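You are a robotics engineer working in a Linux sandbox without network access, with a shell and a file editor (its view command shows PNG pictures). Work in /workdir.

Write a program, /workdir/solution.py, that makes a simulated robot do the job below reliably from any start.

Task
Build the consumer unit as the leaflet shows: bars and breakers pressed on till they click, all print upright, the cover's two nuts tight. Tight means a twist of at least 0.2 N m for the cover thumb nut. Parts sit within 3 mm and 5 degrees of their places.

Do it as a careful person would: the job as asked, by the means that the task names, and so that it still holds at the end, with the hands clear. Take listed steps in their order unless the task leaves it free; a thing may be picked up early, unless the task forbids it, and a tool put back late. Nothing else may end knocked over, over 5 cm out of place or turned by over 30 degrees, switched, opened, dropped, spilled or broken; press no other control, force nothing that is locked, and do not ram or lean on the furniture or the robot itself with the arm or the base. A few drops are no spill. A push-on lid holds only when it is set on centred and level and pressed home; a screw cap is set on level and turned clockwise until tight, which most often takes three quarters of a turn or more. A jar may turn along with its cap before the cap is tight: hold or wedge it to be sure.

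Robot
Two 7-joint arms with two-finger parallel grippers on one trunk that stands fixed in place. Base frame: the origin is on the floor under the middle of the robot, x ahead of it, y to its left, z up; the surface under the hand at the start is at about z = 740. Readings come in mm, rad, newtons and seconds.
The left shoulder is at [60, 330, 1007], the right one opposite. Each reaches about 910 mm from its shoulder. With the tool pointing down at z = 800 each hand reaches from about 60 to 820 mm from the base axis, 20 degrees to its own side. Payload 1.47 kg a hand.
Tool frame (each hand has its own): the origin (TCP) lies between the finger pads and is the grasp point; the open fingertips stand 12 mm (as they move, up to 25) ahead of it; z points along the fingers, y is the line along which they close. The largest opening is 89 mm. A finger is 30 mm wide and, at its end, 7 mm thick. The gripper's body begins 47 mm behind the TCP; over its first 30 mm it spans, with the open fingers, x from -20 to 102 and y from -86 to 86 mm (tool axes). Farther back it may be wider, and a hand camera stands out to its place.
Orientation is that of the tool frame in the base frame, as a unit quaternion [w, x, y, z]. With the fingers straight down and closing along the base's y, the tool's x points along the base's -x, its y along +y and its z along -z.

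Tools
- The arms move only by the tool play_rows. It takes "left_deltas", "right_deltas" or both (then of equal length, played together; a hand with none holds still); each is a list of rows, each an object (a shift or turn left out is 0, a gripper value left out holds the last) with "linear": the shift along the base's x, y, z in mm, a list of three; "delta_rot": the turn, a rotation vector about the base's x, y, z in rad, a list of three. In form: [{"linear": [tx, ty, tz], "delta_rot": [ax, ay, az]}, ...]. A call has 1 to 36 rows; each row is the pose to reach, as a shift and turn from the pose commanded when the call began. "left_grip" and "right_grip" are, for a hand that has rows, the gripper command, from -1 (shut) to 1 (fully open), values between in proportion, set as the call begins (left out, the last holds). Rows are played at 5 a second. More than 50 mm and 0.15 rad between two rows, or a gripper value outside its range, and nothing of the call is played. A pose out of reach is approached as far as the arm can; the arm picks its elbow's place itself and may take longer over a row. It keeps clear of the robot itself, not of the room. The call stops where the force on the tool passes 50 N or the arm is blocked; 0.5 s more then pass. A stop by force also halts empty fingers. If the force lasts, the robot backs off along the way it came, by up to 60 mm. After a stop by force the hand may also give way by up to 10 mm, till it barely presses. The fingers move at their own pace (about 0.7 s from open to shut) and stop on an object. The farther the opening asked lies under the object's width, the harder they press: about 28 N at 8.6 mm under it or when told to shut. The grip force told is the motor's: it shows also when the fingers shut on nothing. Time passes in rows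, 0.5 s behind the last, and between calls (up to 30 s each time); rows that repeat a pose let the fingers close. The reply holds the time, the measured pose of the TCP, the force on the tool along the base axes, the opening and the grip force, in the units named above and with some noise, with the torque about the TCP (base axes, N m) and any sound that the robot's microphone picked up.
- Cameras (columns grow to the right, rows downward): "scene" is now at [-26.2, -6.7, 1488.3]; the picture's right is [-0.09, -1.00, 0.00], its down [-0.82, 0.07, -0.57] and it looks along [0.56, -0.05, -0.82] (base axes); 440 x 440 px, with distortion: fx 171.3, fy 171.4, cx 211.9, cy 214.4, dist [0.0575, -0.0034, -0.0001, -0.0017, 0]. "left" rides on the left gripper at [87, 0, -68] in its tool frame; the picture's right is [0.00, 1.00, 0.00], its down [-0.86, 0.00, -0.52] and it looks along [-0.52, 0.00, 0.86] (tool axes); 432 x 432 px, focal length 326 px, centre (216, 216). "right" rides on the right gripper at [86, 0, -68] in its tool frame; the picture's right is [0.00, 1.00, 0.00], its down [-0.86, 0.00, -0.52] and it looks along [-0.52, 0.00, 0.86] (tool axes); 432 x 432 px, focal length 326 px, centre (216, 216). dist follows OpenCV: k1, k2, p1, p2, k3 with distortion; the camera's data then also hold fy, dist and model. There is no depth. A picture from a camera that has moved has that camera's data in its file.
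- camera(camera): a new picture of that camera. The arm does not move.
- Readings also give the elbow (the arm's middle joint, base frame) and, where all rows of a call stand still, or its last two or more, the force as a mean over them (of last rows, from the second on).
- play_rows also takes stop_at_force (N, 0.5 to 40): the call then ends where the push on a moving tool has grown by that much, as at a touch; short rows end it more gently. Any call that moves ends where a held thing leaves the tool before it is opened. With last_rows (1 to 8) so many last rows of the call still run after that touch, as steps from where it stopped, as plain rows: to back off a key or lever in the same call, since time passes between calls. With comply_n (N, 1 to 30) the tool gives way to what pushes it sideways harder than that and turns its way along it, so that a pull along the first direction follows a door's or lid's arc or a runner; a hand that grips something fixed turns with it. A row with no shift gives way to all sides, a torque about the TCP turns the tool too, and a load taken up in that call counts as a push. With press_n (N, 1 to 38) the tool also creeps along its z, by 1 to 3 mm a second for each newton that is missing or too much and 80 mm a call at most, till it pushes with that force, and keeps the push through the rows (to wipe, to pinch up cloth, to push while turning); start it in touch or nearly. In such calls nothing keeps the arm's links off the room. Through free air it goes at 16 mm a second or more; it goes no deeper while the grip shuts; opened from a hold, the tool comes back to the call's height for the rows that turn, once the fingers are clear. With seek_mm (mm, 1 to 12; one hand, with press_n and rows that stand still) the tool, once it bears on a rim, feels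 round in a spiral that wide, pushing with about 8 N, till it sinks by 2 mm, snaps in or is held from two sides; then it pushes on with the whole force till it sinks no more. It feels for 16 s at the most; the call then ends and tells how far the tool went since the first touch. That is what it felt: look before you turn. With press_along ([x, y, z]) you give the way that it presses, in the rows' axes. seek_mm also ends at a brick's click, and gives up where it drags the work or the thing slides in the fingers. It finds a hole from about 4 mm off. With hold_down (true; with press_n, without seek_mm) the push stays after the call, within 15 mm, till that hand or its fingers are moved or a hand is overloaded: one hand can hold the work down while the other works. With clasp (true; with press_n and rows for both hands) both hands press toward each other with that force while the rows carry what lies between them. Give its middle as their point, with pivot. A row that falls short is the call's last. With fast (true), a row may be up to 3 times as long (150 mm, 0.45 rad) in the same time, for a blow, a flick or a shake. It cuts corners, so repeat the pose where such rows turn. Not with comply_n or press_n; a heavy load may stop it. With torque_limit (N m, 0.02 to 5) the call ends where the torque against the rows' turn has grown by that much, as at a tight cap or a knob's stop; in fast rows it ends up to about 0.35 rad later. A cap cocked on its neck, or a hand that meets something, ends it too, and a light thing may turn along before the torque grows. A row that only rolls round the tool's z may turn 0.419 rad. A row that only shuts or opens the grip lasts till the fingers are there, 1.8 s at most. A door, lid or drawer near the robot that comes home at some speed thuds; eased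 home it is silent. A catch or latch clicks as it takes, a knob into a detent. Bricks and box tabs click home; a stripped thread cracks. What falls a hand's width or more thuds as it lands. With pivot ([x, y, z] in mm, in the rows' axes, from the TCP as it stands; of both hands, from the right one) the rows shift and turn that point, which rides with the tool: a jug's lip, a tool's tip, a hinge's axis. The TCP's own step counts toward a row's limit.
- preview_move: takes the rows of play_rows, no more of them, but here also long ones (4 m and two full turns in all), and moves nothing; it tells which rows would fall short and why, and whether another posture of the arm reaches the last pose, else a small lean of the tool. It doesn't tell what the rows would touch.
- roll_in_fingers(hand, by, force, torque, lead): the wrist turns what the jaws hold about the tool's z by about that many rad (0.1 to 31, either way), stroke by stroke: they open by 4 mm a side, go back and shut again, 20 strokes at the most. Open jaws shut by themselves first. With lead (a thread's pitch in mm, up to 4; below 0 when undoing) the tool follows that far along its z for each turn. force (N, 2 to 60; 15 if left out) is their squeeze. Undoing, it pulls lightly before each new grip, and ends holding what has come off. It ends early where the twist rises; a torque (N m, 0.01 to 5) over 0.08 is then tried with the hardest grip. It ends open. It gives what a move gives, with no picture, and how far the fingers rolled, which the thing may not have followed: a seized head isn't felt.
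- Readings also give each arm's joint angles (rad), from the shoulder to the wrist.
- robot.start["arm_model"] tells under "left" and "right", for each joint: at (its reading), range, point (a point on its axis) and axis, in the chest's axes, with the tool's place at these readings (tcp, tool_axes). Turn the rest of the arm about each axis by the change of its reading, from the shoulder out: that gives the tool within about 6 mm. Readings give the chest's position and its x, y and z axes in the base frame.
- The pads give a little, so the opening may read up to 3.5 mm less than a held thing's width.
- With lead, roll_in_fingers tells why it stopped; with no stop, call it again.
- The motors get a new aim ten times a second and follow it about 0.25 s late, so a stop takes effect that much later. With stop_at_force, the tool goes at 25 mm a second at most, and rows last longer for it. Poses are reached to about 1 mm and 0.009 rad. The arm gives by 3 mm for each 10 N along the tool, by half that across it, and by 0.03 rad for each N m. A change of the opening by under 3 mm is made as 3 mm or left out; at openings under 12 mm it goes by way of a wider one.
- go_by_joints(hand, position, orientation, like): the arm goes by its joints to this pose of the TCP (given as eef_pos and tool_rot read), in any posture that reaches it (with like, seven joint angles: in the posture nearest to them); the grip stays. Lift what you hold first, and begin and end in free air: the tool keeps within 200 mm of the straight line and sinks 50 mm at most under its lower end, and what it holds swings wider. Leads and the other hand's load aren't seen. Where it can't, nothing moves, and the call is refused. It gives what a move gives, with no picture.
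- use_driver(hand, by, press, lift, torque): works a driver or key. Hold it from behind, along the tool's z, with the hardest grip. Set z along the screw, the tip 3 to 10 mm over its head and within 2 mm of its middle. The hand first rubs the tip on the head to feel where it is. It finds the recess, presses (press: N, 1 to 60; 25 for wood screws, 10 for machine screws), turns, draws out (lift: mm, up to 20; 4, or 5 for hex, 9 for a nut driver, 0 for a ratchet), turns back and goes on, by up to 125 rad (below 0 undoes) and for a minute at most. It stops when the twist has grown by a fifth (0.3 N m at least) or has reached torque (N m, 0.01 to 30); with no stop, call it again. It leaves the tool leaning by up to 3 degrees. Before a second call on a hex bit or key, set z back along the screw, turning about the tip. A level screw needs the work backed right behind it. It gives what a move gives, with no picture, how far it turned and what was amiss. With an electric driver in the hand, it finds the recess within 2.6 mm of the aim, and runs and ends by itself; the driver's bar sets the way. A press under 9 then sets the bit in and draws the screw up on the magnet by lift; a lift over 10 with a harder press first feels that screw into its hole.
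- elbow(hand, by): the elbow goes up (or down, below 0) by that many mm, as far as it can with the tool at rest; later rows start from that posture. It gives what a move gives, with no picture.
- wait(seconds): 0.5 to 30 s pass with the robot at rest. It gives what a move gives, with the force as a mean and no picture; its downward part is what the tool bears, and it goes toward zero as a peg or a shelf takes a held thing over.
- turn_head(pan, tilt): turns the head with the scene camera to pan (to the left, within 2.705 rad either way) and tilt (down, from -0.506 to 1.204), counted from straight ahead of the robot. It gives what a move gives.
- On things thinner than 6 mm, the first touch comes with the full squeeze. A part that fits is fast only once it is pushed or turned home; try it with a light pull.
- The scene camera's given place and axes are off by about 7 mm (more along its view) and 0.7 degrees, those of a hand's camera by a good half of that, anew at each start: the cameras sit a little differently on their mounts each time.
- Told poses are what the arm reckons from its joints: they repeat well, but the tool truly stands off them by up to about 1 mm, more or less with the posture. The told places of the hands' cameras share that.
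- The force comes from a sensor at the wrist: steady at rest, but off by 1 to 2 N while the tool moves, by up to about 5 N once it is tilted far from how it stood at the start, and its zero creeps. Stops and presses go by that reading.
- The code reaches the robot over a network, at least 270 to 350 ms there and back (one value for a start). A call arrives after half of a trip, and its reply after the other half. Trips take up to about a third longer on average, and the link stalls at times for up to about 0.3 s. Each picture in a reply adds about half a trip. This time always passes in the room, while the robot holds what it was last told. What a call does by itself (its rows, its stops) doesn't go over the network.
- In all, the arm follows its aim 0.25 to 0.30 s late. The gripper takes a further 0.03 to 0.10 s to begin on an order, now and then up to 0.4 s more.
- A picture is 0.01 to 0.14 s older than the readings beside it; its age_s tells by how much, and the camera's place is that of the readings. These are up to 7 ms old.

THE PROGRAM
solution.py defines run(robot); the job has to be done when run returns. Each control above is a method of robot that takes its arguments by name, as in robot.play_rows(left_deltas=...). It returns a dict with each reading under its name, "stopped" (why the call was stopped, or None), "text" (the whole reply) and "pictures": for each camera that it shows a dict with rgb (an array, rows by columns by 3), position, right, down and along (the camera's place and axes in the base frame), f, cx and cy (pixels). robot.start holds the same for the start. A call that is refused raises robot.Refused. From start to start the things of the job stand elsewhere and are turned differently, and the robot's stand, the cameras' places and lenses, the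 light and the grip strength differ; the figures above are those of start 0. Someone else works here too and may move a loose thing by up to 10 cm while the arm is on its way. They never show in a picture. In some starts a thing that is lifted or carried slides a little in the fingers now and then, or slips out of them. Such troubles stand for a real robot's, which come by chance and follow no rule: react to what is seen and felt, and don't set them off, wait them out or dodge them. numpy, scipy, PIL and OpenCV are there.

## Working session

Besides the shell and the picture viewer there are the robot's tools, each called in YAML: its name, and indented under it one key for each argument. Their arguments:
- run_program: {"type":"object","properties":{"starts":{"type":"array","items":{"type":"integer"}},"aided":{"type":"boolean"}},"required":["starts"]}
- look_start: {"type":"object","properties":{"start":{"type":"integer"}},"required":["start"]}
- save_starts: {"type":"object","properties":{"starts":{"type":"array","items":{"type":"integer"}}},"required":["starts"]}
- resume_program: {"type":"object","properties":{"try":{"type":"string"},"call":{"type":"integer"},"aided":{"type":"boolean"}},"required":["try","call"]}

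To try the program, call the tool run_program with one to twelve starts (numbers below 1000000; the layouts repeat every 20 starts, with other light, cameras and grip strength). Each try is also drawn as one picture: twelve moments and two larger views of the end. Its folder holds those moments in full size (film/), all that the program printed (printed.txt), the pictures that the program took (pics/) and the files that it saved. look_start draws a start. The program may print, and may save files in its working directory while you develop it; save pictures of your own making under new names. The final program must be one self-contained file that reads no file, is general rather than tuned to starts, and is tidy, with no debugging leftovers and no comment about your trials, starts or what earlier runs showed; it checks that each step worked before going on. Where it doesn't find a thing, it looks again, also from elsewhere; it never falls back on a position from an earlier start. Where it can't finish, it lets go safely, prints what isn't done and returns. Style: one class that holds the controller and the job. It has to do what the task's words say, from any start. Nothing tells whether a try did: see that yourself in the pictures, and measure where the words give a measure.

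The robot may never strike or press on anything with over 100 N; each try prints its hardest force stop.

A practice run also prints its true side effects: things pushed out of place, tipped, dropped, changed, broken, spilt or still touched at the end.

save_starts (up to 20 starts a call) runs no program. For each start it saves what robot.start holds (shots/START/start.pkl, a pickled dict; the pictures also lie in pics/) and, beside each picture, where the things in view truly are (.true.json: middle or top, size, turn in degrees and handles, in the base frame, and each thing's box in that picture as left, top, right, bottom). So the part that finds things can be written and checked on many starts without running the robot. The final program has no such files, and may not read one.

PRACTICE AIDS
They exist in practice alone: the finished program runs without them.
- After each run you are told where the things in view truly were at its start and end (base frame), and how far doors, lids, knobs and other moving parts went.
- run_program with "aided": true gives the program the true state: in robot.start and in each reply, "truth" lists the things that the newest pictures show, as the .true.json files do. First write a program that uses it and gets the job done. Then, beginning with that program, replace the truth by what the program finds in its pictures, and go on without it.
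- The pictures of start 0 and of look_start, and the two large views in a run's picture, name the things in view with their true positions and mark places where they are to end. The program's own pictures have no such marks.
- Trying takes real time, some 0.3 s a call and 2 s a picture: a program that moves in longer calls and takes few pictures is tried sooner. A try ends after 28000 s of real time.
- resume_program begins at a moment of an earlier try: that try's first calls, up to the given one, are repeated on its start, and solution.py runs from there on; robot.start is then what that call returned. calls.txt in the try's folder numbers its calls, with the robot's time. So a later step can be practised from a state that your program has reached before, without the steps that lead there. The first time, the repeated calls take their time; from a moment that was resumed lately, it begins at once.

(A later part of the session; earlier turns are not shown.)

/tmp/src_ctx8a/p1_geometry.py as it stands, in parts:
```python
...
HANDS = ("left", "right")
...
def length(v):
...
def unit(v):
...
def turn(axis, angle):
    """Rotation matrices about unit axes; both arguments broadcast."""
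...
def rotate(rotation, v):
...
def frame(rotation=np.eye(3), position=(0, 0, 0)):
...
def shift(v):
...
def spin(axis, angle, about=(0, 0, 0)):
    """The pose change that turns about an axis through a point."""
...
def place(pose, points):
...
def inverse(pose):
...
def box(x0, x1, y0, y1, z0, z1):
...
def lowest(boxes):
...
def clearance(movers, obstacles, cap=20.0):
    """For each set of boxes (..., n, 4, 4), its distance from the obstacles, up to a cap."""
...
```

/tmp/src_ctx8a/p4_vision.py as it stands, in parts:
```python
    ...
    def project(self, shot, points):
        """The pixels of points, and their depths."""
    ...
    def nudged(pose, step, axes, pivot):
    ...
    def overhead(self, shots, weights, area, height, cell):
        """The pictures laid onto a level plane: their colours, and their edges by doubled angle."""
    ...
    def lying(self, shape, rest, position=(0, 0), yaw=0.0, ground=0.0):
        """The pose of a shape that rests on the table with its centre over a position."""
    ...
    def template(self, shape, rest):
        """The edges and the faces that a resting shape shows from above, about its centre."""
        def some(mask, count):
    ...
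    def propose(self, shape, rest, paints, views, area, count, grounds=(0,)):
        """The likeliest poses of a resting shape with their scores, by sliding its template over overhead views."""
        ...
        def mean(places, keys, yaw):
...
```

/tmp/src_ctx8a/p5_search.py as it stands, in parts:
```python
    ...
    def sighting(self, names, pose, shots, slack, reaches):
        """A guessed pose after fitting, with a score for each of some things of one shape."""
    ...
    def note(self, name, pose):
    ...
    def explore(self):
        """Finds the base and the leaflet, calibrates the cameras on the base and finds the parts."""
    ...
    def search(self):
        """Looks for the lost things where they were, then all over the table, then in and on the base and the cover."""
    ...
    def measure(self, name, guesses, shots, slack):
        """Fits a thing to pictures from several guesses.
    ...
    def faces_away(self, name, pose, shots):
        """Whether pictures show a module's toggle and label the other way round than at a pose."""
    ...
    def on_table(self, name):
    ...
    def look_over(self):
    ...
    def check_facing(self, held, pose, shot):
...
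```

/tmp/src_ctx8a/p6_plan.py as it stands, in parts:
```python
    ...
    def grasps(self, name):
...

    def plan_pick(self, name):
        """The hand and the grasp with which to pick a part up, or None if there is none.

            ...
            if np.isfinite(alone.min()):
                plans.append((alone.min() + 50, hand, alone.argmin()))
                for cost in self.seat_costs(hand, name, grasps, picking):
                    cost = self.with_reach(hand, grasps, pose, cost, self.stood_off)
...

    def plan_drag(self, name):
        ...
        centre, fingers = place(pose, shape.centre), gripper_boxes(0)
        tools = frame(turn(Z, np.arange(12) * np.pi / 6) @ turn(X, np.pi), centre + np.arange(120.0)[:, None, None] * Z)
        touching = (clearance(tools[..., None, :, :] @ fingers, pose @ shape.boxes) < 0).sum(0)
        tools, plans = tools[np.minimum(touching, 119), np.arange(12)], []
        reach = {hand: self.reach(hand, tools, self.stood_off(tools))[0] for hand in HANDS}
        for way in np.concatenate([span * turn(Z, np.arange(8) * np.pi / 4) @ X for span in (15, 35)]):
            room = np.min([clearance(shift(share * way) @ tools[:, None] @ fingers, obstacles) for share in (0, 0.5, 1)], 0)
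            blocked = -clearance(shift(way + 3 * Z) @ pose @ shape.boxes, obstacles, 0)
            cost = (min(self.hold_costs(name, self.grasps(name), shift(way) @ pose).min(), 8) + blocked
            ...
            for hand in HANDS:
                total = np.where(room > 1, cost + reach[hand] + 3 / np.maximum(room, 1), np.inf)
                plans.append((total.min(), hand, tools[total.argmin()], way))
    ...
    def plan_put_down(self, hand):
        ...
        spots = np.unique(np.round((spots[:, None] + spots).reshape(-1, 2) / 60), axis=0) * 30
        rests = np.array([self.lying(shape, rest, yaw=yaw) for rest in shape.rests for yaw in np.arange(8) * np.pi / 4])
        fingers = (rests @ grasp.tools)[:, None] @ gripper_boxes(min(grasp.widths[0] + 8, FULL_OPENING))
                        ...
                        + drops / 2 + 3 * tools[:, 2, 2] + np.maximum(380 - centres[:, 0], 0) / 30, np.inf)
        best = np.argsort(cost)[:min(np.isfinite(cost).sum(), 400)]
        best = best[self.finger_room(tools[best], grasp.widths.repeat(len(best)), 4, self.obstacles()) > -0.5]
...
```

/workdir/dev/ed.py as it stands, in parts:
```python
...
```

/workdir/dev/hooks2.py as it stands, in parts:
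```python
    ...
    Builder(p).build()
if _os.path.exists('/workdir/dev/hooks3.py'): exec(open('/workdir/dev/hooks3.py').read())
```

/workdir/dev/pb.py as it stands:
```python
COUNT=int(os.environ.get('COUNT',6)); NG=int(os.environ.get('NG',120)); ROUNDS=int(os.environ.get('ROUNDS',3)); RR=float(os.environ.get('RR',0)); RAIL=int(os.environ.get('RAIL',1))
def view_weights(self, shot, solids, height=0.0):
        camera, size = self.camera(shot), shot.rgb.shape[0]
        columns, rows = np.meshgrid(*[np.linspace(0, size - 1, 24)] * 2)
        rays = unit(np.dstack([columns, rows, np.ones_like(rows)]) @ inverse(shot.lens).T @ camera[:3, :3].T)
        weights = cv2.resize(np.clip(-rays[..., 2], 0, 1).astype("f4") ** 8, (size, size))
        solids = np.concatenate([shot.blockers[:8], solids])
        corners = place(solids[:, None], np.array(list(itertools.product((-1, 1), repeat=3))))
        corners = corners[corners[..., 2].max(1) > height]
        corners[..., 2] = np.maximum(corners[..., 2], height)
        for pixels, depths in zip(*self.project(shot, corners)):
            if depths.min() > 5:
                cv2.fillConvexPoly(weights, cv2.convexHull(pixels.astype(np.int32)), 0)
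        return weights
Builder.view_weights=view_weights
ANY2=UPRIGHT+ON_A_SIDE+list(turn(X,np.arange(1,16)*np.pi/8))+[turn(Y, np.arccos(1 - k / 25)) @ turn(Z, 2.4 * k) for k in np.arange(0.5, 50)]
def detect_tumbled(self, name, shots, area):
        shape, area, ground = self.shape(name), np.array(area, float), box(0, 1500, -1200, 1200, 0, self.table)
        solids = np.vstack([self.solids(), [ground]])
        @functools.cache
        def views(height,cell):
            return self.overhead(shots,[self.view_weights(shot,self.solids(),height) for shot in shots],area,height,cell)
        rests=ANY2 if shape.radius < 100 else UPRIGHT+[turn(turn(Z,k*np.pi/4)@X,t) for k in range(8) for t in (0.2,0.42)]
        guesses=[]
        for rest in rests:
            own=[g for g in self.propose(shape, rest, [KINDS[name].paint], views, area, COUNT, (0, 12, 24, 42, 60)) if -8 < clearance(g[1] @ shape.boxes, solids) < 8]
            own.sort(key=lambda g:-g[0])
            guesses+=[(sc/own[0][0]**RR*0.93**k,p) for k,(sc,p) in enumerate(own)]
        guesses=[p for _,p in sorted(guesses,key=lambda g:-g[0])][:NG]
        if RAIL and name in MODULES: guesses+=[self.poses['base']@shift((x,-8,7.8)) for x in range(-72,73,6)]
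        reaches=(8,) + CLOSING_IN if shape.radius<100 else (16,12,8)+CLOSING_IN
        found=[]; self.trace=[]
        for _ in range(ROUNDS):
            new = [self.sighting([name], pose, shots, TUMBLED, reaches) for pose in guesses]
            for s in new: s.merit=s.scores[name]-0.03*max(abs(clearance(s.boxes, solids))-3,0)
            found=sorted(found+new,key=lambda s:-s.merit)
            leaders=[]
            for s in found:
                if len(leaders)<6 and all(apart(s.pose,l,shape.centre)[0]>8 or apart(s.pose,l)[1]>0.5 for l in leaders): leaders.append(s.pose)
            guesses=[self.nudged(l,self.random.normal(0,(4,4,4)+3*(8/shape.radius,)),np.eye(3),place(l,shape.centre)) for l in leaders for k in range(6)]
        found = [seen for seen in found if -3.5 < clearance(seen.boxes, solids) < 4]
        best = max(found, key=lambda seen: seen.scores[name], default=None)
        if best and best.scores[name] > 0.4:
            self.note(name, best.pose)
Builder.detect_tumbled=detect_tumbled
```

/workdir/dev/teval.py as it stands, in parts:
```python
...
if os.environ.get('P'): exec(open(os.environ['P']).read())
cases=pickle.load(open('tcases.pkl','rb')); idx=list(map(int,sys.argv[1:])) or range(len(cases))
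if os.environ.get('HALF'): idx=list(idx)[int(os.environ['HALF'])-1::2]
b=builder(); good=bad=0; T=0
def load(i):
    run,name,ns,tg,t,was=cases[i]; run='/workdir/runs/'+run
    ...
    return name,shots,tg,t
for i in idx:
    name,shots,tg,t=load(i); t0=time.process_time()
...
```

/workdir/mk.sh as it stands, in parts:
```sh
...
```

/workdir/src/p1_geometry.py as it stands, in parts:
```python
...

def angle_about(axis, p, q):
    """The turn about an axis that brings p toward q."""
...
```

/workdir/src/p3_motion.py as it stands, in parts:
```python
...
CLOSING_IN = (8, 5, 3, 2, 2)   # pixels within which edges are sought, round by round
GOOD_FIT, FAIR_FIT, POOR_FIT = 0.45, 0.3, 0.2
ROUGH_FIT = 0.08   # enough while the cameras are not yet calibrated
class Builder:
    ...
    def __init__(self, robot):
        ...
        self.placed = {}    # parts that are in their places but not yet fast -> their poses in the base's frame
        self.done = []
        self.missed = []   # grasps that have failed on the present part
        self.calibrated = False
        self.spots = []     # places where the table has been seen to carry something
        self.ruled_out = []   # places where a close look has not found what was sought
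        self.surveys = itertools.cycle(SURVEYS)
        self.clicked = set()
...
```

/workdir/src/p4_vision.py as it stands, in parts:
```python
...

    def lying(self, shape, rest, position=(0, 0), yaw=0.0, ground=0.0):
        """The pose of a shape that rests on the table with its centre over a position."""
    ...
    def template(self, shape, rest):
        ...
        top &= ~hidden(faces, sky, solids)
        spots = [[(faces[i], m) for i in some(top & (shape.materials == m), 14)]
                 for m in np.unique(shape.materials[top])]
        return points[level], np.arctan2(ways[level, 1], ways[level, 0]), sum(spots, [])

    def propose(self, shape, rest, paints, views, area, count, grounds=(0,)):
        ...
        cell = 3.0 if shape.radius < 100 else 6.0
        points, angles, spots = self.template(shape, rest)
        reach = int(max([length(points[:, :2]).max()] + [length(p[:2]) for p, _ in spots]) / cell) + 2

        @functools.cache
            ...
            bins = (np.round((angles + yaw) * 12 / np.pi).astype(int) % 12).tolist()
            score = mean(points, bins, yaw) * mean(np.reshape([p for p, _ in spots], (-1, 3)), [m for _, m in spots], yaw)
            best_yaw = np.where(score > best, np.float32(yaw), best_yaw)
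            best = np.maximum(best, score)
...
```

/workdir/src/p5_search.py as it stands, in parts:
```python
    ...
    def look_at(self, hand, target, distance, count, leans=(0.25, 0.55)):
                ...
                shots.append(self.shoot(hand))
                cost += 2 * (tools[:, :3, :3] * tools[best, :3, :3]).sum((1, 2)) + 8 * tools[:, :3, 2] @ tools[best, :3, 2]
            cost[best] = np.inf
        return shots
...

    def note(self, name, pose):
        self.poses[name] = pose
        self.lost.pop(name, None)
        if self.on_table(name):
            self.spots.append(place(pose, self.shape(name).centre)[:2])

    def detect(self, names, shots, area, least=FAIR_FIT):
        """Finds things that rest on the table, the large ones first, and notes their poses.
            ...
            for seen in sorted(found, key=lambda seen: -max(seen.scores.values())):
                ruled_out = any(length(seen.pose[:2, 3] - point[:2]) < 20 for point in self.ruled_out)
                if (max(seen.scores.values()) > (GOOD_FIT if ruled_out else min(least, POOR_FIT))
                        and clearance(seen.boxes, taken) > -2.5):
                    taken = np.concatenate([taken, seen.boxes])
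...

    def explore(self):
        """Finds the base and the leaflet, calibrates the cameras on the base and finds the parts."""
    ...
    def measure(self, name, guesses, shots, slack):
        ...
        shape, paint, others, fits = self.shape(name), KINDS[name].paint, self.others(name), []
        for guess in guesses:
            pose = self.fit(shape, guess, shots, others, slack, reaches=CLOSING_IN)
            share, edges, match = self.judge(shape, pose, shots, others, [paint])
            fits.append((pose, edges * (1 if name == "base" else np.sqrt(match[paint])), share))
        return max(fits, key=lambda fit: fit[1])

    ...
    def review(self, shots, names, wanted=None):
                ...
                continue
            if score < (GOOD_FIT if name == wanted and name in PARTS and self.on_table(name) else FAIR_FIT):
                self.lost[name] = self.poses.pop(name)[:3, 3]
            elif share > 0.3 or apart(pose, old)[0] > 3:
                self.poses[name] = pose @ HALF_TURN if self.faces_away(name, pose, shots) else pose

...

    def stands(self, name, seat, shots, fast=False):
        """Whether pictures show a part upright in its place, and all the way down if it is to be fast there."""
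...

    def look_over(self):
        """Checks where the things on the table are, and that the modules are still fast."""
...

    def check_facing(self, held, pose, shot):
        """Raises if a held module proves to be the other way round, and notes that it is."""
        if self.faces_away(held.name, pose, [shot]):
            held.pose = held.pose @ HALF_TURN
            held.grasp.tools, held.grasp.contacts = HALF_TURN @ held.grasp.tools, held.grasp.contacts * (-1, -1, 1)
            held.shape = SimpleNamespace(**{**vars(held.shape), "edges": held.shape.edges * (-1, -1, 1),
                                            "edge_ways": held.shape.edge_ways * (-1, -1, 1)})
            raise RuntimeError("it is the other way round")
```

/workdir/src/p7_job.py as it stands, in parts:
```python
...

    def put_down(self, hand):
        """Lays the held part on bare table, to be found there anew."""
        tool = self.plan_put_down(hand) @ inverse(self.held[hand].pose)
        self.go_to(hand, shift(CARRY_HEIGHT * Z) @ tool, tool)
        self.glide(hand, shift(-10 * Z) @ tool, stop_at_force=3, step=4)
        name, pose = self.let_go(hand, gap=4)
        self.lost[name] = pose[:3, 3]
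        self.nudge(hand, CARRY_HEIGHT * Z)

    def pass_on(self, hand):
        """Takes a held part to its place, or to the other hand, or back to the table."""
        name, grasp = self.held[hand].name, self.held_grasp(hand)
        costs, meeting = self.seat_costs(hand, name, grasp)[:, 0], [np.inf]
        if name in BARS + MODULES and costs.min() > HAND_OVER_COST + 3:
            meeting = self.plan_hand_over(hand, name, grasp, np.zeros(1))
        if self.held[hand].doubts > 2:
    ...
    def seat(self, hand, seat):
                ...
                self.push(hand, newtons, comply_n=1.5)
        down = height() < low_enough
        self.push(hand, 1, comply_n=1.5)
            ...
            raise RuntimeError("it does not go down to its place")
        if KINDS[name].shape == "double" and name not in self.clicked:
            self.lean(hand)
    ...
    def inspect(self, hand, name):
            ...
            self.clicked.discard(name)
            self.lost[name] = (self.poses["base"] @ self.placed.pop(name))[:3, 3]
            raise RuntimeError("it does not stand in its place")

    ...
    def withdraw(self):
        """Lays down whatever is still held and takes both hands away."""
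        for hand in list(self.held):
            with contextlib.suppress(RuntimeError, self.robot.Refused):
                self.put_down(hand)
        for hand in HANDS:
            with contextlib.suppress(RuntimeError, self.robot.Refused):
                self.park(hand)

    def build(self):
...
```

```bash
cd /workdir && cat > /tmp/edit2.py <<'EOF'
import sys; sys.path.insert(0,'/workdir/dev')
from ed import *
between(4,'    def view_weights(','    def lying(','''    def view_weights(self, shot, solids, height=0.0):
        """Favours the pixels that look straight down; leaves out the fingers, and solids above a height."""
        camera, size = self.camera(shot), shot.rgb.shape[0]
        columns, rows = np.meshgrid(*[np.linspace(0, size - 1, 24)] * 2)
        rays = unit(np.dstack([columns, rows, np.ones_like(rows)]) @ inverse(shot.lens).T @ camera[:3, :3].T)
        weights = cv2.resize(np.clip(-rays[..., 2], 0, 1).astype("f4") ** 8, (size, size))
        solids = np.concatenate([shot.blockers[:8], solids])
        corners = place(solids[:, None], list(itertools.product((-1, 1), repeat=3)))
        corners = corners[corners[..., 2].max(1) > height]
        corners[..., 2] = np.maximum(corners[..., 2], height)
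        for pixels, depths in zip(*self.project(shot, corners)):
            if depths.min() > 5:
                cv2.fillConvexPoly(weights, cv2.convexHull(pixels.astype(np.int32)), 0)
        return weights

''')
sub(4,'''            score = mean(points, bins, yaw) * mean(np.reshape([p for p, _ in spots], (-1, 3)), [m for _, m in spots], yaw)
''','''            score = mean(points, bins, yaw) * mean(faces, materials, yaw)
''')
sub(4,'''        points, angles, spots = self.template(shape, rest)
        reach = int(max([length(points[:, :2]).max()] + [length(p[:2]) for p, _ in spots]) / cell) + 2
''','''        points, angles, faces, materials = self.template(shape, rest)
        reach = int(length(np.concatenate([points, faces])[:, :2]).max() / cell) + 2
''')
sub(4,'''        spots = [[(faces[i], m) for i in some(top & (shape.materials == m), 14)]
                 for m in np.unique(shape.materials[top])]
        return points[level], np.arctan2(ways[level, 1], ways[level, 0]), sum(spots, [])
''','''        top = [i for material in np.unique(shape.materials) for i in some(top & (shape.materials == material), 14)]
        return points[level], np.arctan2(ways[level, 1], ways[level, 0]), faces[top], shape.materials[top]
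''')
sub(1,'''def angle_about(''','''def leading(scored, point, distance, angle, count):
    """The poses with the best scores, without those that are near a better one."""
    poses, chosen = np.array([pose for _, pose in sorted(scored, key=lambda pair: -pair[0])]), []
    while len(poses) and len(chosen) < count:
        chosen.append(poses[0])
        turned = (poses[:, :3, :3] * poses[0, :3, :3]).sum((1, 2)) < 1 + 2 * np.cos(angle)
        poses = poses[turned | (length(place(poses - poses[0], point)) > distance)]
    return chosen


def angle_about(''')
between(5,'    def detect_tumbled(','    def explore(','''    def detect_tumbled(self, name, shots, area):
        """Finds a part that has come to rest anyhow, also on or in other things."""
        shape, area, solids = self.shape(name), np.array(area, float), self.solids()
        support = np.concatenate([solids, [box(0, 1500, -1200, 1200, 0, self.table)]])

        @functools.cache
        def views(height, cell):
            return self.overhead(shots, [self.view_weights(shot, solids, height) for shot in shots], area, height, cell)

        def gap(pose):
            return abs(clearance(pose @ shape.boxes, support))

        rests, reaches = (ASKEW, (16, 12, 8)) if name == "cover" else (ANYHOW, (8,))
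        found = [guess for rest in rests for guess in self.propose(shape, rest, [KINDS[name].paint], views, area, 6,
                                                                   (0, 12, 24, 42, 60)) if gap(guess[1]) < 8]
        guesses, found = leading(found, shape.centre, 20, 0.8, 120), []
        if name in MODULES:
            guesses += [self.poses["base"] @ shift((x, *KINDS[name].seat[1:])) for x in range(-72, 73, 6)]
        for _ in range(3):
            seen = [self.sighting([name], pose, shots, TUMBLED, reaches + CLOSING_IN) for pose in guesses]
            found += [(one.scores[name] - 0.1 * max(gap(one.pose) - 3, 0), one.pose) for one in seen]
            guesses = [self.nudged(pose, self.random.normal(0, [4] * 3 + [8 / shape.radius] * 3), np.eye(3),
                                   place(pose, shape.centre)) for pose in 6 * leading(found, shape.centre, 8, 0.5, 6)]
        score, pose = max(found, key=lambda pair: pair[0], default=(0, None))
        if score > GOOD_FIT:
            self.note(name, pose)

''')
sub(5,'''    def note(self, name, pose):
        self.poses[name] = pose
''','''    def note(self, name, pose):
        """Notes where a thing is. A nut looks alike from both sides, so it is taken to lie as it was laid."""
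        flipped = name in NUTS and pose[:3, 2] @ self.laid.get(name, Z) < 0
        self.poses[name] = pose @ UPSIDE_DOWN if flipped else pose
''')
sub(3,'''        self.done = []
''','''        self.laid = {}      # which way the tops of parts faced when they were put down
        self.done = []
''')
sub(5,'(GOOD_FIT if name == wanted and name in PARTS and self.on_table(name) else FAIR_FIT)','(GOOD_FIT if name == wanted and name in PARTS else FAIR_FIT)')
EOF
python /tmp/edit2.py; cd dev; (ALL=1 HALF=1 timeout 575 python teval.py > /tmp/e1.txt 2>&1 & HALF=2 ALL=1 timeout 575 python teval.py > /tmp/e2.txt 2>&1; wait); cat /tmp/e1.txt /tmp/e2.txt | grep -E "BAD|good|score 0.[45]|Err"
```

```text
18 ok  main switch err 1.4 tilt 1/0 score 0.57
32 BAD socket breaker truth 27 found None
34 BAD fridge breaker truth None found (array([405., -91., 824.]), np.float64(0.52))
36 BAD first nut err 7.2 tilt 87/0 score 0.70
50 BAD neutral bar truth 0 found None
52 BAD neutral bar truth 8 found None
56 BAD first nut truth 180 found None
58 BAD first nut truth 180 found None
60 BAD first nut err 209.8 tilt 90/0 score 0.46
good 23 bad 8 cpu each 15.0
21 BAD second nut truth None found (array([769., 662., 751.]), np.float64(0.41))
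23 ok  hob breaker err 0.8 tilt 0/0 score 0.50
27 BAD neutral bar truth 0 found None
51 ok  neutral bar err 1.8 tilt 2/0 score 0.54
good 28 bad 2 cpu each 15.4
```

```bash
cd /workdir && cat > /tmp/edit3.py <<'EOF'
import sys; sys.path.insert(0,'/workdir/dev')
from ed import *
sub(5,'''            seen = [self.sighting([name], pose, shots, TUMBLED, reaches + CLOSING_IN) for pose in guesses]
            found += [(one.scores[name] - 0.1 * max(gap(one.pose) - 3, 0), one.pose) for one in seen]
''','''            for guess in guesses:
                seen = self.sighting([name], guess, shots, TUMBLED, reaches + CLOSING_IN)
                doubt = 0.1 * max(gap(seen.pose) - 3, 0) + 0.2 * self.is_ruled_out(seen.pose)
                found.append((seen.scores[name] - doubt, seen.pose))
''')
sub(5,'''        if score > GOOD_FIT:
            self.note(name, pose)''','''        if score > 0.4:
            self.note(name, pose)''')
sub(5,'''                ruled_out = any(length(seen.pose[:2, 3] - point[:2]) < 20 for point in self.ruled_out)
                if (max(seen.scores.values()) > (GOOD_FIT if ruled_out else min(least, POOR_FIT))
''','''                if (max(seen.scores.values()) > (GOOD_FIT if self.is_ruled_out(seen.pose) else min(least, POOR_FIT))
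''')
sub(5,'''    def detect(self''','''    def is_ruled_out(self, pose):
        return any(length(pose[:2, 3] - point[:2]) < 20 for point in self.ruled_out)

    def detect(self''')
sub(5,'''                self.lost[name] = self.poses.pop(name)[:3, 3]
            elif share''','''                self.lost[name] = self.poses.pop(name)[:3, 3]
                self.ruled_out += [self.lost[name]] * (name == wanted)
            elif share''')
sub(5,'leading(found, shape.centre, 20, 0.8, 120)','leading(found, shape.centre, 12, 0.5, 160)')
EOF
python /tmp/edit3.py; cd dev; (ALL=1 timeout 575 python teval.py 27 32 34 50 52 54 20 55 > /tmp/e1.txt 2>&1 & ALL=1 timeout 575 python teval.py 29 30 31 33 41 45 47 48 > /tmp/e2.txt 2>&1; wait); cat /tmp/e1.txt /tmp/e2.txt
```

```text
27 ok  neutral bar err 2.5 tilt 1/0 score 0.43
32 BAD socket breaker truth 27 found None
34 BAD fridge breaker truth None found (array([ 405., -125.,  825.]), np.float64(0.5))
50 BAD neutral bar truth 0 found None
52 ok  neutral bar err 1.5 tilt 9/8 score 0.44
54 ok  light breaker err 0.7 tilt 136/137 score 0.74
20 ok  earth leakage module err 0.7 tilt 141/140 score 0.72
55 ok  light breaker err 0.1 tilt 137/137 score 0.68
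good 5 bad 3 cpu each 16.1
29 ok  neutral bar err 1.1 tilt 94/96 score 0.77
30 ok  neutral bar err 1.5 tilt 94/95 score 0.84
31 ok  neutral bar err 1.6 tilt 93/95 score 0.82
33 ok  fridge breaker truth None found None
41 ok  hob breaker err 0.9 tilt 103/104 score 0.78
45 ok  earth leakage module err 2.0 tilt 10/9 score 0.78
47 ok  earth bar err 1.1 tilt 88/90 score 0.75
48 ok  fridge breaker err 0.7 tilt 1/0 score 0.68
good 8 bad 0 cpu each 16.0
```

```bash
cd /workdir && cat > /tmp/edit4.py <<'EOF'
import sys; sys.path.insert(0,'/workdir/dev')
from ed import *
sub(5,'''            guesses += [self.poses["base"] @ shift((x, *KINDS[name].seat[1:])) for x in range(-72, 73, 6)]
''','''            on_rail = [self.poses["base"] @ frame(turn(Y, tilt), KINDS[name].seat * (0, 1, 1) + (x, 0, 10 * abs(tilt)))
                       for x in range(-72, 73, 6) for tilt in (-0.4, 0, 0.4)]
            guesses += [pose for pose in on_rail if gap(pose) < 8]
''')
# ---- in the seat
between(5,'    def stands(','    def look_over(','''    def at_seat(self, name, seat, shots, fast=False):
        """Whether pictures show a part upright in its place, and all the way down if it is to be fast there.

        Also gives its pose, if that is clear.
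        """
        seat, centre = self.poses["base"] @ seat, self.shape(name).centre
        guesses = [seat @ shift(rise * Z) @ spin(Y, tilt) for rise, tilt in ((0, 0), (3, 0), (6, 0), (5, -0.3))]
        pose, score, share = self.measure(name, guesses, shots, IN_SEAT)
        off, reversed_ = place(pose, centre) - place(seat, centre), self.faces_away(name, pose, shots)
        height, tilt = (2.2, 0.08) if fast else (11, 0.16) if name in BARS + MODULES else (5, 0.2)
        stands = (score > GOOD_FIT and share > 0.25 and length(off[:2]) < 4.5 and off[2] < height
                  and pose[2, 2] > np.cos(tilt) and not reversed_)
        return stands, pose if score > 0.6 and not reversed_ else None

''')
EOF
python /tmp/edit4.py; grep -n "stands(" src/*; cd dev; (ALL=1 timeout 575 python teval.py 32 23 > /tmp/e1.txt 2>&1 & ALL=1 timeout 575 python teval.py 26 48 > /tmp/e2.txt 2>&1; wait); cat /tmp/e1.txt /tmp/e2.txt
```

```text
src/p5_search.py:199:            seats = [seat for seat in self.seats(name)[:2] if self.stands(name, seat, shots)]
src/p5_search.py:329:                if self.stands(name, self.seats(name)[0], shots, fast=True):
src/p7_job.py:203:        if not self.stands(name, self.placed[name], [shot], fast=name in self.clicked and name in BARS + MODULES):
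32 BAD socket breaker truth 27 found None
23 ok  hob breaker err 0.8 tilt 0/0 score 0.50
good 1 bad 1 cpu each 16.2
26 BAD hob breaker err 140.0 tilt 173/0 score 0.43
48 ok  fridge breaker err 0.7 tilt 1/0 score 0.68
good 1 bad 1 cpu each 17.0
```

```bash
cd /workdir && cat > /tmp/edit5.py <<'EOF'
import sys; sys.path.insert(0,'/workdir/dev')
from ed import *
sub(5,'''    def is_ruled_out(self, pose):
        return any(length(pose[:2, 3] - point[:2]) < 20 for point in self.ruled_out)

''','')
sub(5,'''                if (max(seen.scores.values()) > (GOOD_FIT if self.is_ruled_out(seen.pose) else min(least, POOR_FIT))
''','''                if (max(seen.scores.values()) > (GOOD_FIT if among(seen.pose, self.ruled_out) else min(least, POOR_FIT))
''')
sub(5,'0.2 * self.is_ruled_out(seen.pose)','0.15 * among(seen.pose, self.mistaken)')
sub(5,'self.ruled_out += [self.lost[name]] * (name == wanted)','self.mistaken += [self.lost[name]] * (name == wanted)')
sub(1,'''def leading(''','''def among(pose, points):
    """Whether, seen from above, a pose is at one of some points."""
    return any(length(pose[:2, 3] - point[:2]) < 20 for point in points)


def leading(''')
sub(3,'''        self.ruled_out = []   # places where a close look has not found what was sought
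''','''        self.ruled_out = []   # places where a search has found nothing
        self.mistaken = []    # places where a part has proved not to be when the hand came for it
''')
sub(5,'leading(found, shape.centre, 12, 0.5, 160)','leading(found, shape.centre, 8, 0.3, 240)')
EOF
python /tmp/edit5.py; cd dev; (ALL=1 timeout 575 python teval.py 32 23 50 54 > /tmp/e1.txt 2>&1 & ALL=1 timeout 575 python teval.py 26 48 33 34 > /tmp/e2.txt 2>&1; wait); cat /tmp/e1.txt /tmp/e2.txt
```

```text
32 BAD socket breaker truth 27 found None
23 ok  hob breaker err 0.8 tilt 0/0 score 0.50
50 BAD neutral bar truth 0 found None
54 ok  light breaker err 0.7 tilt 136/137 score 0.74
good 2 bad 2 cpu each 17.7
26 ok  hob breaker err 0.7 tilt 0/0 score 0.63
48 ok  fridge breaker err 0.7 tilt 1/0 score 0.68
33 BAD fridge breaker truth None found (array([406., -86., 837.]), np.float64(0.41))
34 BAD fridge breaker truth None found (array([405., -91., 824.]), np.float64(0.52))
good 2 bad 2 cpu each 18.7
```

```bash
cd /workdir/dev && cat > tdbg.py <<'EOF'
from off import *
src=open('teval.py').read(); cases=pickle.load(open('tcases.pkl','rb')); b=builder(); exec(src[src.index('def load'):src.index('for i in idx')])
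f=Builder.sighting
for i in map(int,sys.argv[1:]):
    name,shots,tg,t=load(i); shape=b.shape(name); C=np.array(t['centre'],float); R=[]
    def g(self,names,pose,*a):
        s=f(self,names,pose,*a); R.append((len(R),pose,s)); return s
    Builder.sighting=g
    b.detect_tumbled(name,shots,(tg[:2]-190,tg[:2]+190)); B=inverse(b.poses['base']); print(len(R))
    for k,p,s in R:
        if length(place(p,shape.centre)-C)<18 or s.scores[name]>0.3: print(k,pose6(B@p).round(),'->',pose6(B@s.pose).round(),'%.2f'%s.scores[name],'gap %.1f'%clearance(s.boxes,b.solids(name)))
EOF
python tdbg.py 32 | head -40
```

```text
332
240 [-72.  -8.  12.  -0. -23.  -0.] -> [-76. -11.   9.  -2. -15.  -0.] 0.14 gap -8.4
241 [-72.  -8.   8.  -0.   0.  -0.] -> [-64. -11.  10.  -3. -10.   5.] 0.03 gap -2.4
243 [-66.  -8.  12.  -0. -23.  -0.] -> [-63.  -9.  11.   0. -26.   1.] 0.15 gap -0.8
246 [-60.  -8.  12.  -0. -23.  -0.] -> [-63. -12.  15.  -4. -24.   2.] 0.12 gap -2.3
```

```bash
cd /workdir && cat > /tmp/edit6.py <<'EOF'
import sys; sys.path.insert(0,'/workdir/dev')
from ed import *
between(5,'        found = [guess for rest in rests for guess','        if name in MODULES:\n            on_rail','''        guesses, found = [], []
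        for rest in rests:
            proposed = self.propose(shape, rest, [KINDS[name].paint], views, area, 6, (0, 12, 24, 42, 60))
            guesses += leading([(score, pose) for score, pose in proposed if gap(pose) < 8], shape.centre, 15, 0.5, 5)
''')
EOF
python /tmp/edit6.py; cd dev; (ALL=1 HALF=1 timeout 900 python teval.py > /tmp/e1.txt 2>&1 & HALF=2 ALL=1 timeout 900 python teval.py > /tmp/e2.txt 2>&1; wait); cat /tmp/e1.txt /tmp/e2.txt | grep -E "BAD|good|score 0.[45]|Err"
```

```text
Still running in the background as job /tmp/bash_jobs.1000/691948cef45f (pid 9558).
```

```bash
cat /tmp/bash_jobs.1000/691948cef45f/stdout; cd /workdir; grep -n "stands(\|at_seat" src/*
```

```text
18 ok  main switch err 1.4 tilt 1/0 score 0.57
36 BAD first nut err 7.2 tilt 87/0 score 0.70
50 BAD neutral bar truth 0 found None
52 ok  neutral bar err 1.7 tilt 11/8 score 0.40
54 BAD light breaker truth 137 found None
56 BAD first nut err 145.6 tilt 25/180 score 0.33
58 BAD first nut truth 180 found None
60 BAD first nut err 213.4 tilt 89/0 score 0.39
good 25 bad 6 cpu each 19.9
21 BAD second nut truth None found (array([769., 662., 751.]), np.float64(0.41))
23 ok  hob breaker err 0.8 tilt 0/0 score 0.50
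27 ok  neutral bar err 2.5 tilt 1/0 score 0.43
33 BAD fridge breaker truth None found (array([406., -86., 837.]), np.float64(0.41))
51 ok  neutral bar err 1.7 tilt 2/0 score 0.54
good 28 bad 2 cpu each 20.1
src/p5_search.py:197:            seats = [seat for seat in self.seats(name)[:2] if self.stands(name, seat, shots)]
src/p5_search.py:304:    def at_seat(self, name, seat, shots, fast=False):
src/p5_search.py:327:                if self.stands(name, self.seats(name)[0], shots, fast=True):
src/p7_job.py:203:        if not self.stands(name, self.placed[name], [shot], fast=name in self.clicked and name in BARS + MODULES):
```

```bash
cd /workdir && cat > /tmp/edit7.py <<'EOF'
import sys; sys.path.insert(0,'/workdir/dev')
from ed import *
between(5,'    def at_seat(','    def look_over(','''    def near_seat(self, name, seat, shots):
        """The pose in which pictures show a part at or near its place, and its score."""
        guesses = [self.poses["base"] @ seat @ shift(rise * Z) @ spin(Y, tilt)
                   for rise, tilt in ((0, 0), (3, 0), (6, 0), (5, -0.3))]
        pose, score, share = self.measure(name, guesses, shots, IN_SEAT)
        return pose, score * (share > 0.25)

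    def stands(self, name, seat, shots, fast=False):
        """Whether pictures show a part upright in its place, and all the way down if it is to be fast there."""
        pose, score = self.near_seat(name, seat, shots)
        off = place(pose - self.poses["base"] @ seat, self.shape(name).centre)
        height, tilt = (2.2, 0.08) if fast else (11, 0.16) if name in BARS + MODULES else (5, 0.2)
        return (score > GOOD_FIT and length(off[:2]) < 4.5 and off[2] < height and pose[2, 2] > np.cos(tilt)
                and not self.faces_away(name, pose, shots))

''')
sub(7,'''            self.lost[name] = (self.poses["base"] @ self.placed.pop(name))[:3, 3]
''','''            pose, score = self.near_seat(name, self.placed.pop(name), [shot])
            if score > CLEAR_FIT:
                self.poses[name] = pose
            else:
                self.lost[name] = pose[:3, 3]
''')
sub(3,'GOOD_FIT, FAIR_FIT, POOR_FIT = 0.45, 0.3, 0.2','CLEAR_FIT, GOOD_FIT, FAIR_FIT, POOR_FIT = 0.6, 0.45, 0.3, 0.2')
# ---- turning a held part round in the mind
between(5,'    def check_facing(',None,'''    def check_facing(self, held, pose, shot):
        if self.faces_away(held.name, pose, [shot]):
            self.mistook(held, HALF_TURN)

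    @staticmethod
    def mistook(held, half_turn):
        """Notes that a held part is half a turn from how it seemed to be, and raises."""
        held.pose = held.pose @ half_turn
        held.grasp.tools, held.grasp.contacts = half_turn @ held.grasp.tools, place(half_turn, held.grasp.contacts)
        held.shape = SimpleNamespace(**{**vars(held.shape), "edges": place(half_turn, held.shape.edges),
                                        "edge_ways": rotate(half_turn[:3, :3], held.shape.edge_ways)})
        raise RuntimeError("it is the other way round")
''')
between(7,'        down = height() < low_enough','        if KINDS[name].shape == "double"','''        off = self.tool(hand)[:3, 3] - goal()[:3, 3]
        self.push(hand, 1, comply_n=1.5)
        if name in NUTS and off[2] < -3.5:   # upside down, it slides over the thread
            self.mistook(held, UPSIDE_DOWN)
        if off[2] > low_enough or length(off[:2]) > 3.2:
            raise RuntimeError("it does not go down to its place")
''')
between(7,'    def put_down(','    def pass_on(','''    def put_down(self, hand):
        """Lays the held part on bare table."""
        tool = self.plan_put_down(hand) @ inverse(self.held[hand].pose)
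        self.go_to(hand, shift(CARRY_HEIGHT * Z) @ tool, tool)
        self.lower(hand)

    def lower(self, hand):
        """Lowers the held part till it touches and leaves it there, to be found anew."""
        start = self.tool(hand)
        self.nudge(hand, (self.table - 10 - lowest(start @ self.hand_boxes(hand))) * Z, stop_at_force=3, step=4)
        name, pose = self.let_go(hand, gap=4)
        self.lost[name], self.laid[name] = pose[:3, 3], pose[:3, 2]
        self.glide(hand, start)

''')
sub(7,'''        for hand in list(self.held):
            with contextlib.suppress(RuntimeError, self.robot.Refused):
                self.put_down(hand)
        for hand in HANDS:
            with contextlib.suppress(RuntimeError, self.robot.Refused):
                self.park(hand)
''','''        for step, hand in itertools.product((self.put_down, self.lower, self.park), HANDS):
            with contextlib.suppress(RuntimeError, self.robot.Refused):
                if hand in self.held or step == self.park:
                    step(hand)
''')
# ---- plans
sub(6,'''                plans.append((alone.min() + 50, hand, alone.argmin()))
''','''                usable = np.flatnonzero(np.isfinite(alone))
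                cost = alone[usable] + np.minimum(self.laying_costs(name, subset(grasps, usable))[1].min(0), 40)
                plans.append((cost.min() + 50, hand, usable[cost.argmin()]))
''')
sub(6,'''    def plan_pick(''','''    def laying_costs(self, name, grasps):
        """For each way of resting and each grasp, the pose in which to let a part go, and what speaks against it.

        Only by way of the table can a nut be turned upright, so that counts for more.
        """
        shape = self.shape(name)
        rests = np.array([self.lying(shape, rest) for rest in SQUARELY])[:, None]
        tools = rests @ grasps.tools
        fingers = np.array([gripper_boxes(min(width + 8, FULL_OPENING)) for width in grasps.widths])
        drops = np.maximum(self.table - lowest(tools[:, :, None] @ fingers), 0)
        costs = ((12 if name in NUTS else 3) * (1 - rests[..., 2, 2]) + drops / 2 + 3 * (1 + tools[..., 2, 2])
                 + (place(rests, shape.centre)[..., 2] - self.table) / 10)
        return shift(drops[..., None] * Z) @ rests, np.where((tools[..., 2, 2] < -0.45) & (drops < 20), costs, np.inf)

    def plan_pick(''')
between(6,'        rests = np.array([self.lying(shape, rest, yaw=yaw)','        best = np.argsort(cost)[:min(np.isfinite(cost).sum(), 400)]','''        rests, laying = self.laying_costs(held.name, grasp)
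        moves = frame(turn(Z, np.arange(8) * np.pi / 4)[:, None], np.pad(spots, ((0, 0), (0, 1)))).reshape(-1, 1, 4, 4)
        poses = (moves @ rests[np.isfinite(laying)]).reshape(-1, 4, 4)
        tools, centres = poses @ grasp.tools, place(poses, shape.centre)
        room = clearance(poses[:, None] @ shape.boxes, self.solids(), 40)
        farthest = np.max([length(centres - self.arms[h].points[0]) for h in HANDS], 0)
        cost = (np.tile(laying[np.isfinite(laying)], len(moves)) + np.where(room > 8, (40 - room) / 10, np.inf)
                + abs(farthest - 620) / 50 + np.maximum(380 - centres[:, 0], 0) / 30)
''')
between(6,'        tools = frame(turn(Z, np.arange(12) * np.pi / 6)','        reach = {hand: self.reach(hand, tools, self.stood_off(tools))','''        tools = frame(turn(Z, np.arange(12) * np.pi / 6) @ turn(X, np.pi), centre)[:, None] @ shift([0 * X, 9 * X, -9 * X])
        tools = shift(np.arange(120.0)[:, None, None] * Z) @ tools.reshape(-1, 4, 4)
        touching = (clearance(tools[..., None, :, :] @ fingers, pose @ shape.boxes) < 0).sum(0)
        tools, plans = tools[np.minimum(touching, 119), np.arange(len(touching))], []
''')
sub(6,'''            room = np.min([clearance(shift(share * way) @ tools[:, None] @ fingers, obstacles) for share in (0, 0.5, 1)], 0)
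''','''            room = clearance(shift([0 * way, way / 2, way])[:, None, None] @ tools[:, None] @ fingers, obstacles).min(0)
''')
sub(6,'''cost + reach[hand] + 3 / np.maximum(room, 1), np.inf)''','''cost + reach[hand] + 3 / np.maximum(room, 1) + off_centre, np.inf)''')
sub(6,'''        reach = {hand: self.reach(hand, tools, self.stood_off(tools))[0] for hand in HANDS}
''','''        off_centre = length(tools[:, :2, 3] - centre[:2]) / 9
        reach = {hand: self.reach(hand, tools, self.stood_off(tools))[0] + off_centre for hand in HANDS}
''')
sub(6,''' + 3 / np.maximum(room, 1) + off_centre, np.inf)''',''' + 3 / np.maximum(room, 1), np.inf)''')
EOF
python /tmp/edit7.py; sed -n '/def plan_drag/,$p' src/p6_plan.py; awk 'length>120{print FILENAME":"FNR}' src/*
```

```text
    def plan_drag(self, name):
        """A hand, its pose with the shut fingers on top of a part, and a way to draw the part to more room."""
        pose, shape, obstacles = self.poses[name], self.shape(name), self.obstacles(name)
        centre, fingers = place(pose, shape.centre), gripper_boxes(0)
        tools = frame(turn(Z, np.arange(12) * np.pi / 6) @ turn(X, np.pi), centre)[:, None] @ shift([0 * X, 9 * X, -9 * X])
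        tools = shift(np.arange(120.0)[:, None, None] * Z) @ tools.reshape(-1, 4, 4)
        touching = (clearance(tools[..., None, :, :] @ fingers, pose @ shape.boxes) < 0).sum(0)
        tools, plans = tools[np.minimum(touching, 119), np.arange(len(touching))], []
        off_centre = length(tools[:, :2, 3] - centre[:2]) / 9
        reach = {hand: self.reach(hand, tools, self.stood_off(tools))[0] + off_centre for hand in HANDS}
        for way in np.concatenate([span * turn(Z, np.arange(8) * np.pi / 4) @ X for span in (15, 35)]):
            room = clearance(shift([0 * way, way / 2, way])[:, None, None] @ tools[:, None] @ fingers, obstacles).min(0)
            blocked = -clearance(shift(way + 3 * Z) @ pose @ shape.boxes, obstacles, 0)
            cost = (min(self.hold_costs(name, self.grasps(name), shift(way) @ pose).min(), 8) + blocked
                    + max(330 - centre[0] - way[0], 0) / 20 + self.random.random())
            for hand in HANDS:
                total = np.where(room > 1, cost + reach[hand] + 3 / np.maximum(room, 1), np.inf)
                plans.append((total.min(), hand, tools[total.argmin()], way))
        cost, *plan = min(plans, key=lambda plan: plan[0])
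        if not np.isfinite(cost):
            raise RuntimeError("no hand can get at it")
        return plan

    def plan_put_down(self, hand):
        """A pose on bare table for what a hand holds, as handy for both hands as can be."""
        held, spots = self.held[hand], np.array(self.spots)
        shape, grasp = self.shape(held.name), self.held_grasp(hand)
        spots = np.unique(np.round((spots[:, None] + spots).reshape(-1, 2) / 60), axis=0) * 30
        rests, laying = self.laying_costs(held.name, grasp)
        moves = frame(turn(Z, np.arange(8) * np.pi / 4)[:, None], np.pad(spots, ((0, 0), (0, 1)))).reshape(-1, 1, 4, 4)
        poses = (moves @ rests[np.isfinite(laying)]).reshape(-1, 4, 4)
        tools, centres = poses @ grasp.tools, place(poses, shape.centre)
        room = clearance(poses[:, None] @ shape.boxes, self.solids(), 40)
        farthest = np.max([length(centres - self.arms[h].points[0]) for h in HANDS], 0)
        cost = (np.tile(laying[np.isfinite(laying)], len(moves)) + np.where(room > 8, (40 - room) / 10, np.inf)
                + abs(farthest - 620) / 50 + np.maximum(380 - centres[:, 0], 0) / 30)
        best = np.argsort(cost)[:min(np.isfinite(cost).sum(), 400)]
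        best = best[self.finger_room(tools[best], grasp.widths.repeat(len(best)), 4, self.obstacles()) > -0.5]
        cost = cost[best] + self.reach(hand, tools[best], shift(CARRY_HEIGHT * Z) @ tools[best])[0]
        if not np.isfinite(cost).any():
            raise RuntimeError("there is no place to put it down")
        return poses[best[cost.argmin()]]
src/p5_search.py:37
src/p6_plan.py:154
```

```bash
cd /workdir && cat > /tmp/edit8.py <<'EOF'
import sys; sys.path.insert(0,'/workdir/dev')
from ed import *
sub(6,'''        tools = frame(turn(Z, np.arange(12) * np.pi / 6) @ turn(X, np.pi), centre)[:, None] @ shift([0 * X, 9 * X, -9 * X])
        tools = shift(np.arange(120.0)[:, None, None] * Z) @ tools.reshape(-1, 4, 4)
''','''        tools = frame(turn(Z, np.arange(12) * np.pi / 6) @ turn(X, np.pi), centre)
        tools = shift(np.arange(120.0)[:, None, None] * Z) @ np.concatenate([tools @ shift(x * X) for x in (0, 9, -9)])
''')
sub(5,'''                cost += 2 * (tools[:, :3, :3] * tools[best, :3, :3]).sum((1, 2)) + 8 * tools[:, :3, 2] @ tools[best, :3, 2]
''','''                cost += (tools[:, :3, :3] * tools[best, :3, :3]).sum(1) @ (2, 2, 10)
''')
EOF
python /tmp/edit8.py; awk 'length>120{print FILENAME":"FNR}' src/*; cd dev; cat > ptest.py <<'EOF'
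from off import *
def state(run,n):
    b=builder(); shot,st,truth=rec('/workdir/runs/'+run,n); b.__dict__.update(st); done=list(b.done); b.done=done[:-1]; b.shapes['base']=base_shape()
    if done: b.count_as_done(done[-1])
    return b
def show(b,name):
    t=time.time(); r=b.plan_pick(name)
    if not r:
        h,tool,way=b.plan_drag(name); print('drag',h,pose6(inverse(b.poses['base'])@tool),rotate(b.poses['base'][:3,:3].T,way),time.time()-t); b.poses[name]=shift(way)@b.poses[name]; return
    h,g=r; T=b.poses[name]@g.tools[0]; print(h,'lean %.0f'%np.degrees(np.arccos(-T[2,2])),'tip',place(g.tools[0],finger_tip(g.widths[0])*Z),'t %.1f'%(time.time()-t),end=' ')
    b.poses.pop(name); b.held[h]=SimpleNamespace(name=name,pose=inverse(g.tools[0]),grasp=g,doubts=0)
    if np.isfinite(b.seat_costs(h,name,g).min()): print('SEAT'); b.held={}; return True
    p=b.plan_put_down(h); T=p@g.tools[0]; d=lowest(p@b.shape(name).boxes)-b.table; print('-> up',p[2,2].round(2),'lean %.0f'%np.degrees(np.arccos(-T[2,2])),'drop %.1f'%d,p[:3,3].round()); b.held={}; b.poses[name]=shift(-d*Z)@p
if __name__=='__main__':
    b=state('028_start130',1003); b.poses['first nut']=b.poses['first nut']@UPSIDE_DOWN
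    for _ in range(5):
        if show(b,'first nut'): break
    b=state('028_start122',1373)
    for _ in range(5):
        if show(b,'second nut'): break
    b=state('028_start128',[n for n in recs('/workdir/runs/028_start128') if n>300][0])
    for _ in range(5):
        if show(b,'neutral bar'): break
EOF
python ptest.py
```

```text
right lean 60 tip [ 0.   -5.    2.09] t 1.4 -> up 0.0 lean 30 drop 0.0 [398. 120. 752.]
right lean 60 tip [0.   8.66 5.75] t 0.9 SEAT
left lean 49 tip [-2.71 -6.53 -0.07] t 0.8 -> up 1.0 lean 45 drop 13.1 [450.  90. 753.]
right lean 0 tip [0. 0. 7.] t 4.8 SEAT
drag right [-36.17  75.27  54.57 138.52 114.94   0.  ] [-33.02 -11.61  -0.  ] 2.0603270530700684
right lean 2 tip [-22.     0.    11.25] t 1.0 SEAT
```

```bash
cd /workdir && mv dev/hooks3.py dev/hooks3_chaos.txt && cat > dev/hooks3.py <<'EOF'
# nut flip experiment
def dev_run(p):
    global PARTS
    PARTS = NUTS[:1]
    b = Builder(p); b.explore()
    if 'first nut' not in b.poses: b.search()
    b.laid['first nut'] = -Z; b.note('first nut', b.poses['first nut'])
    def tighten(self, name): log('WOULD TIGHTEN')
    Builder.tighten = tighten
    def after(s, r, t, name, pose):
        if name == 'first nut': log('    noted', pose6(s.poses[name]), 'up', float(s.poses[name][2, 2]), [(t['centre'], t['tilt']) for t in s.robot.truth or [] if 'nut' in t['name']])
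    _wrap('note', after)
    b.build()
EOF
./mk.sh
```

```text
2092 solution.py
```

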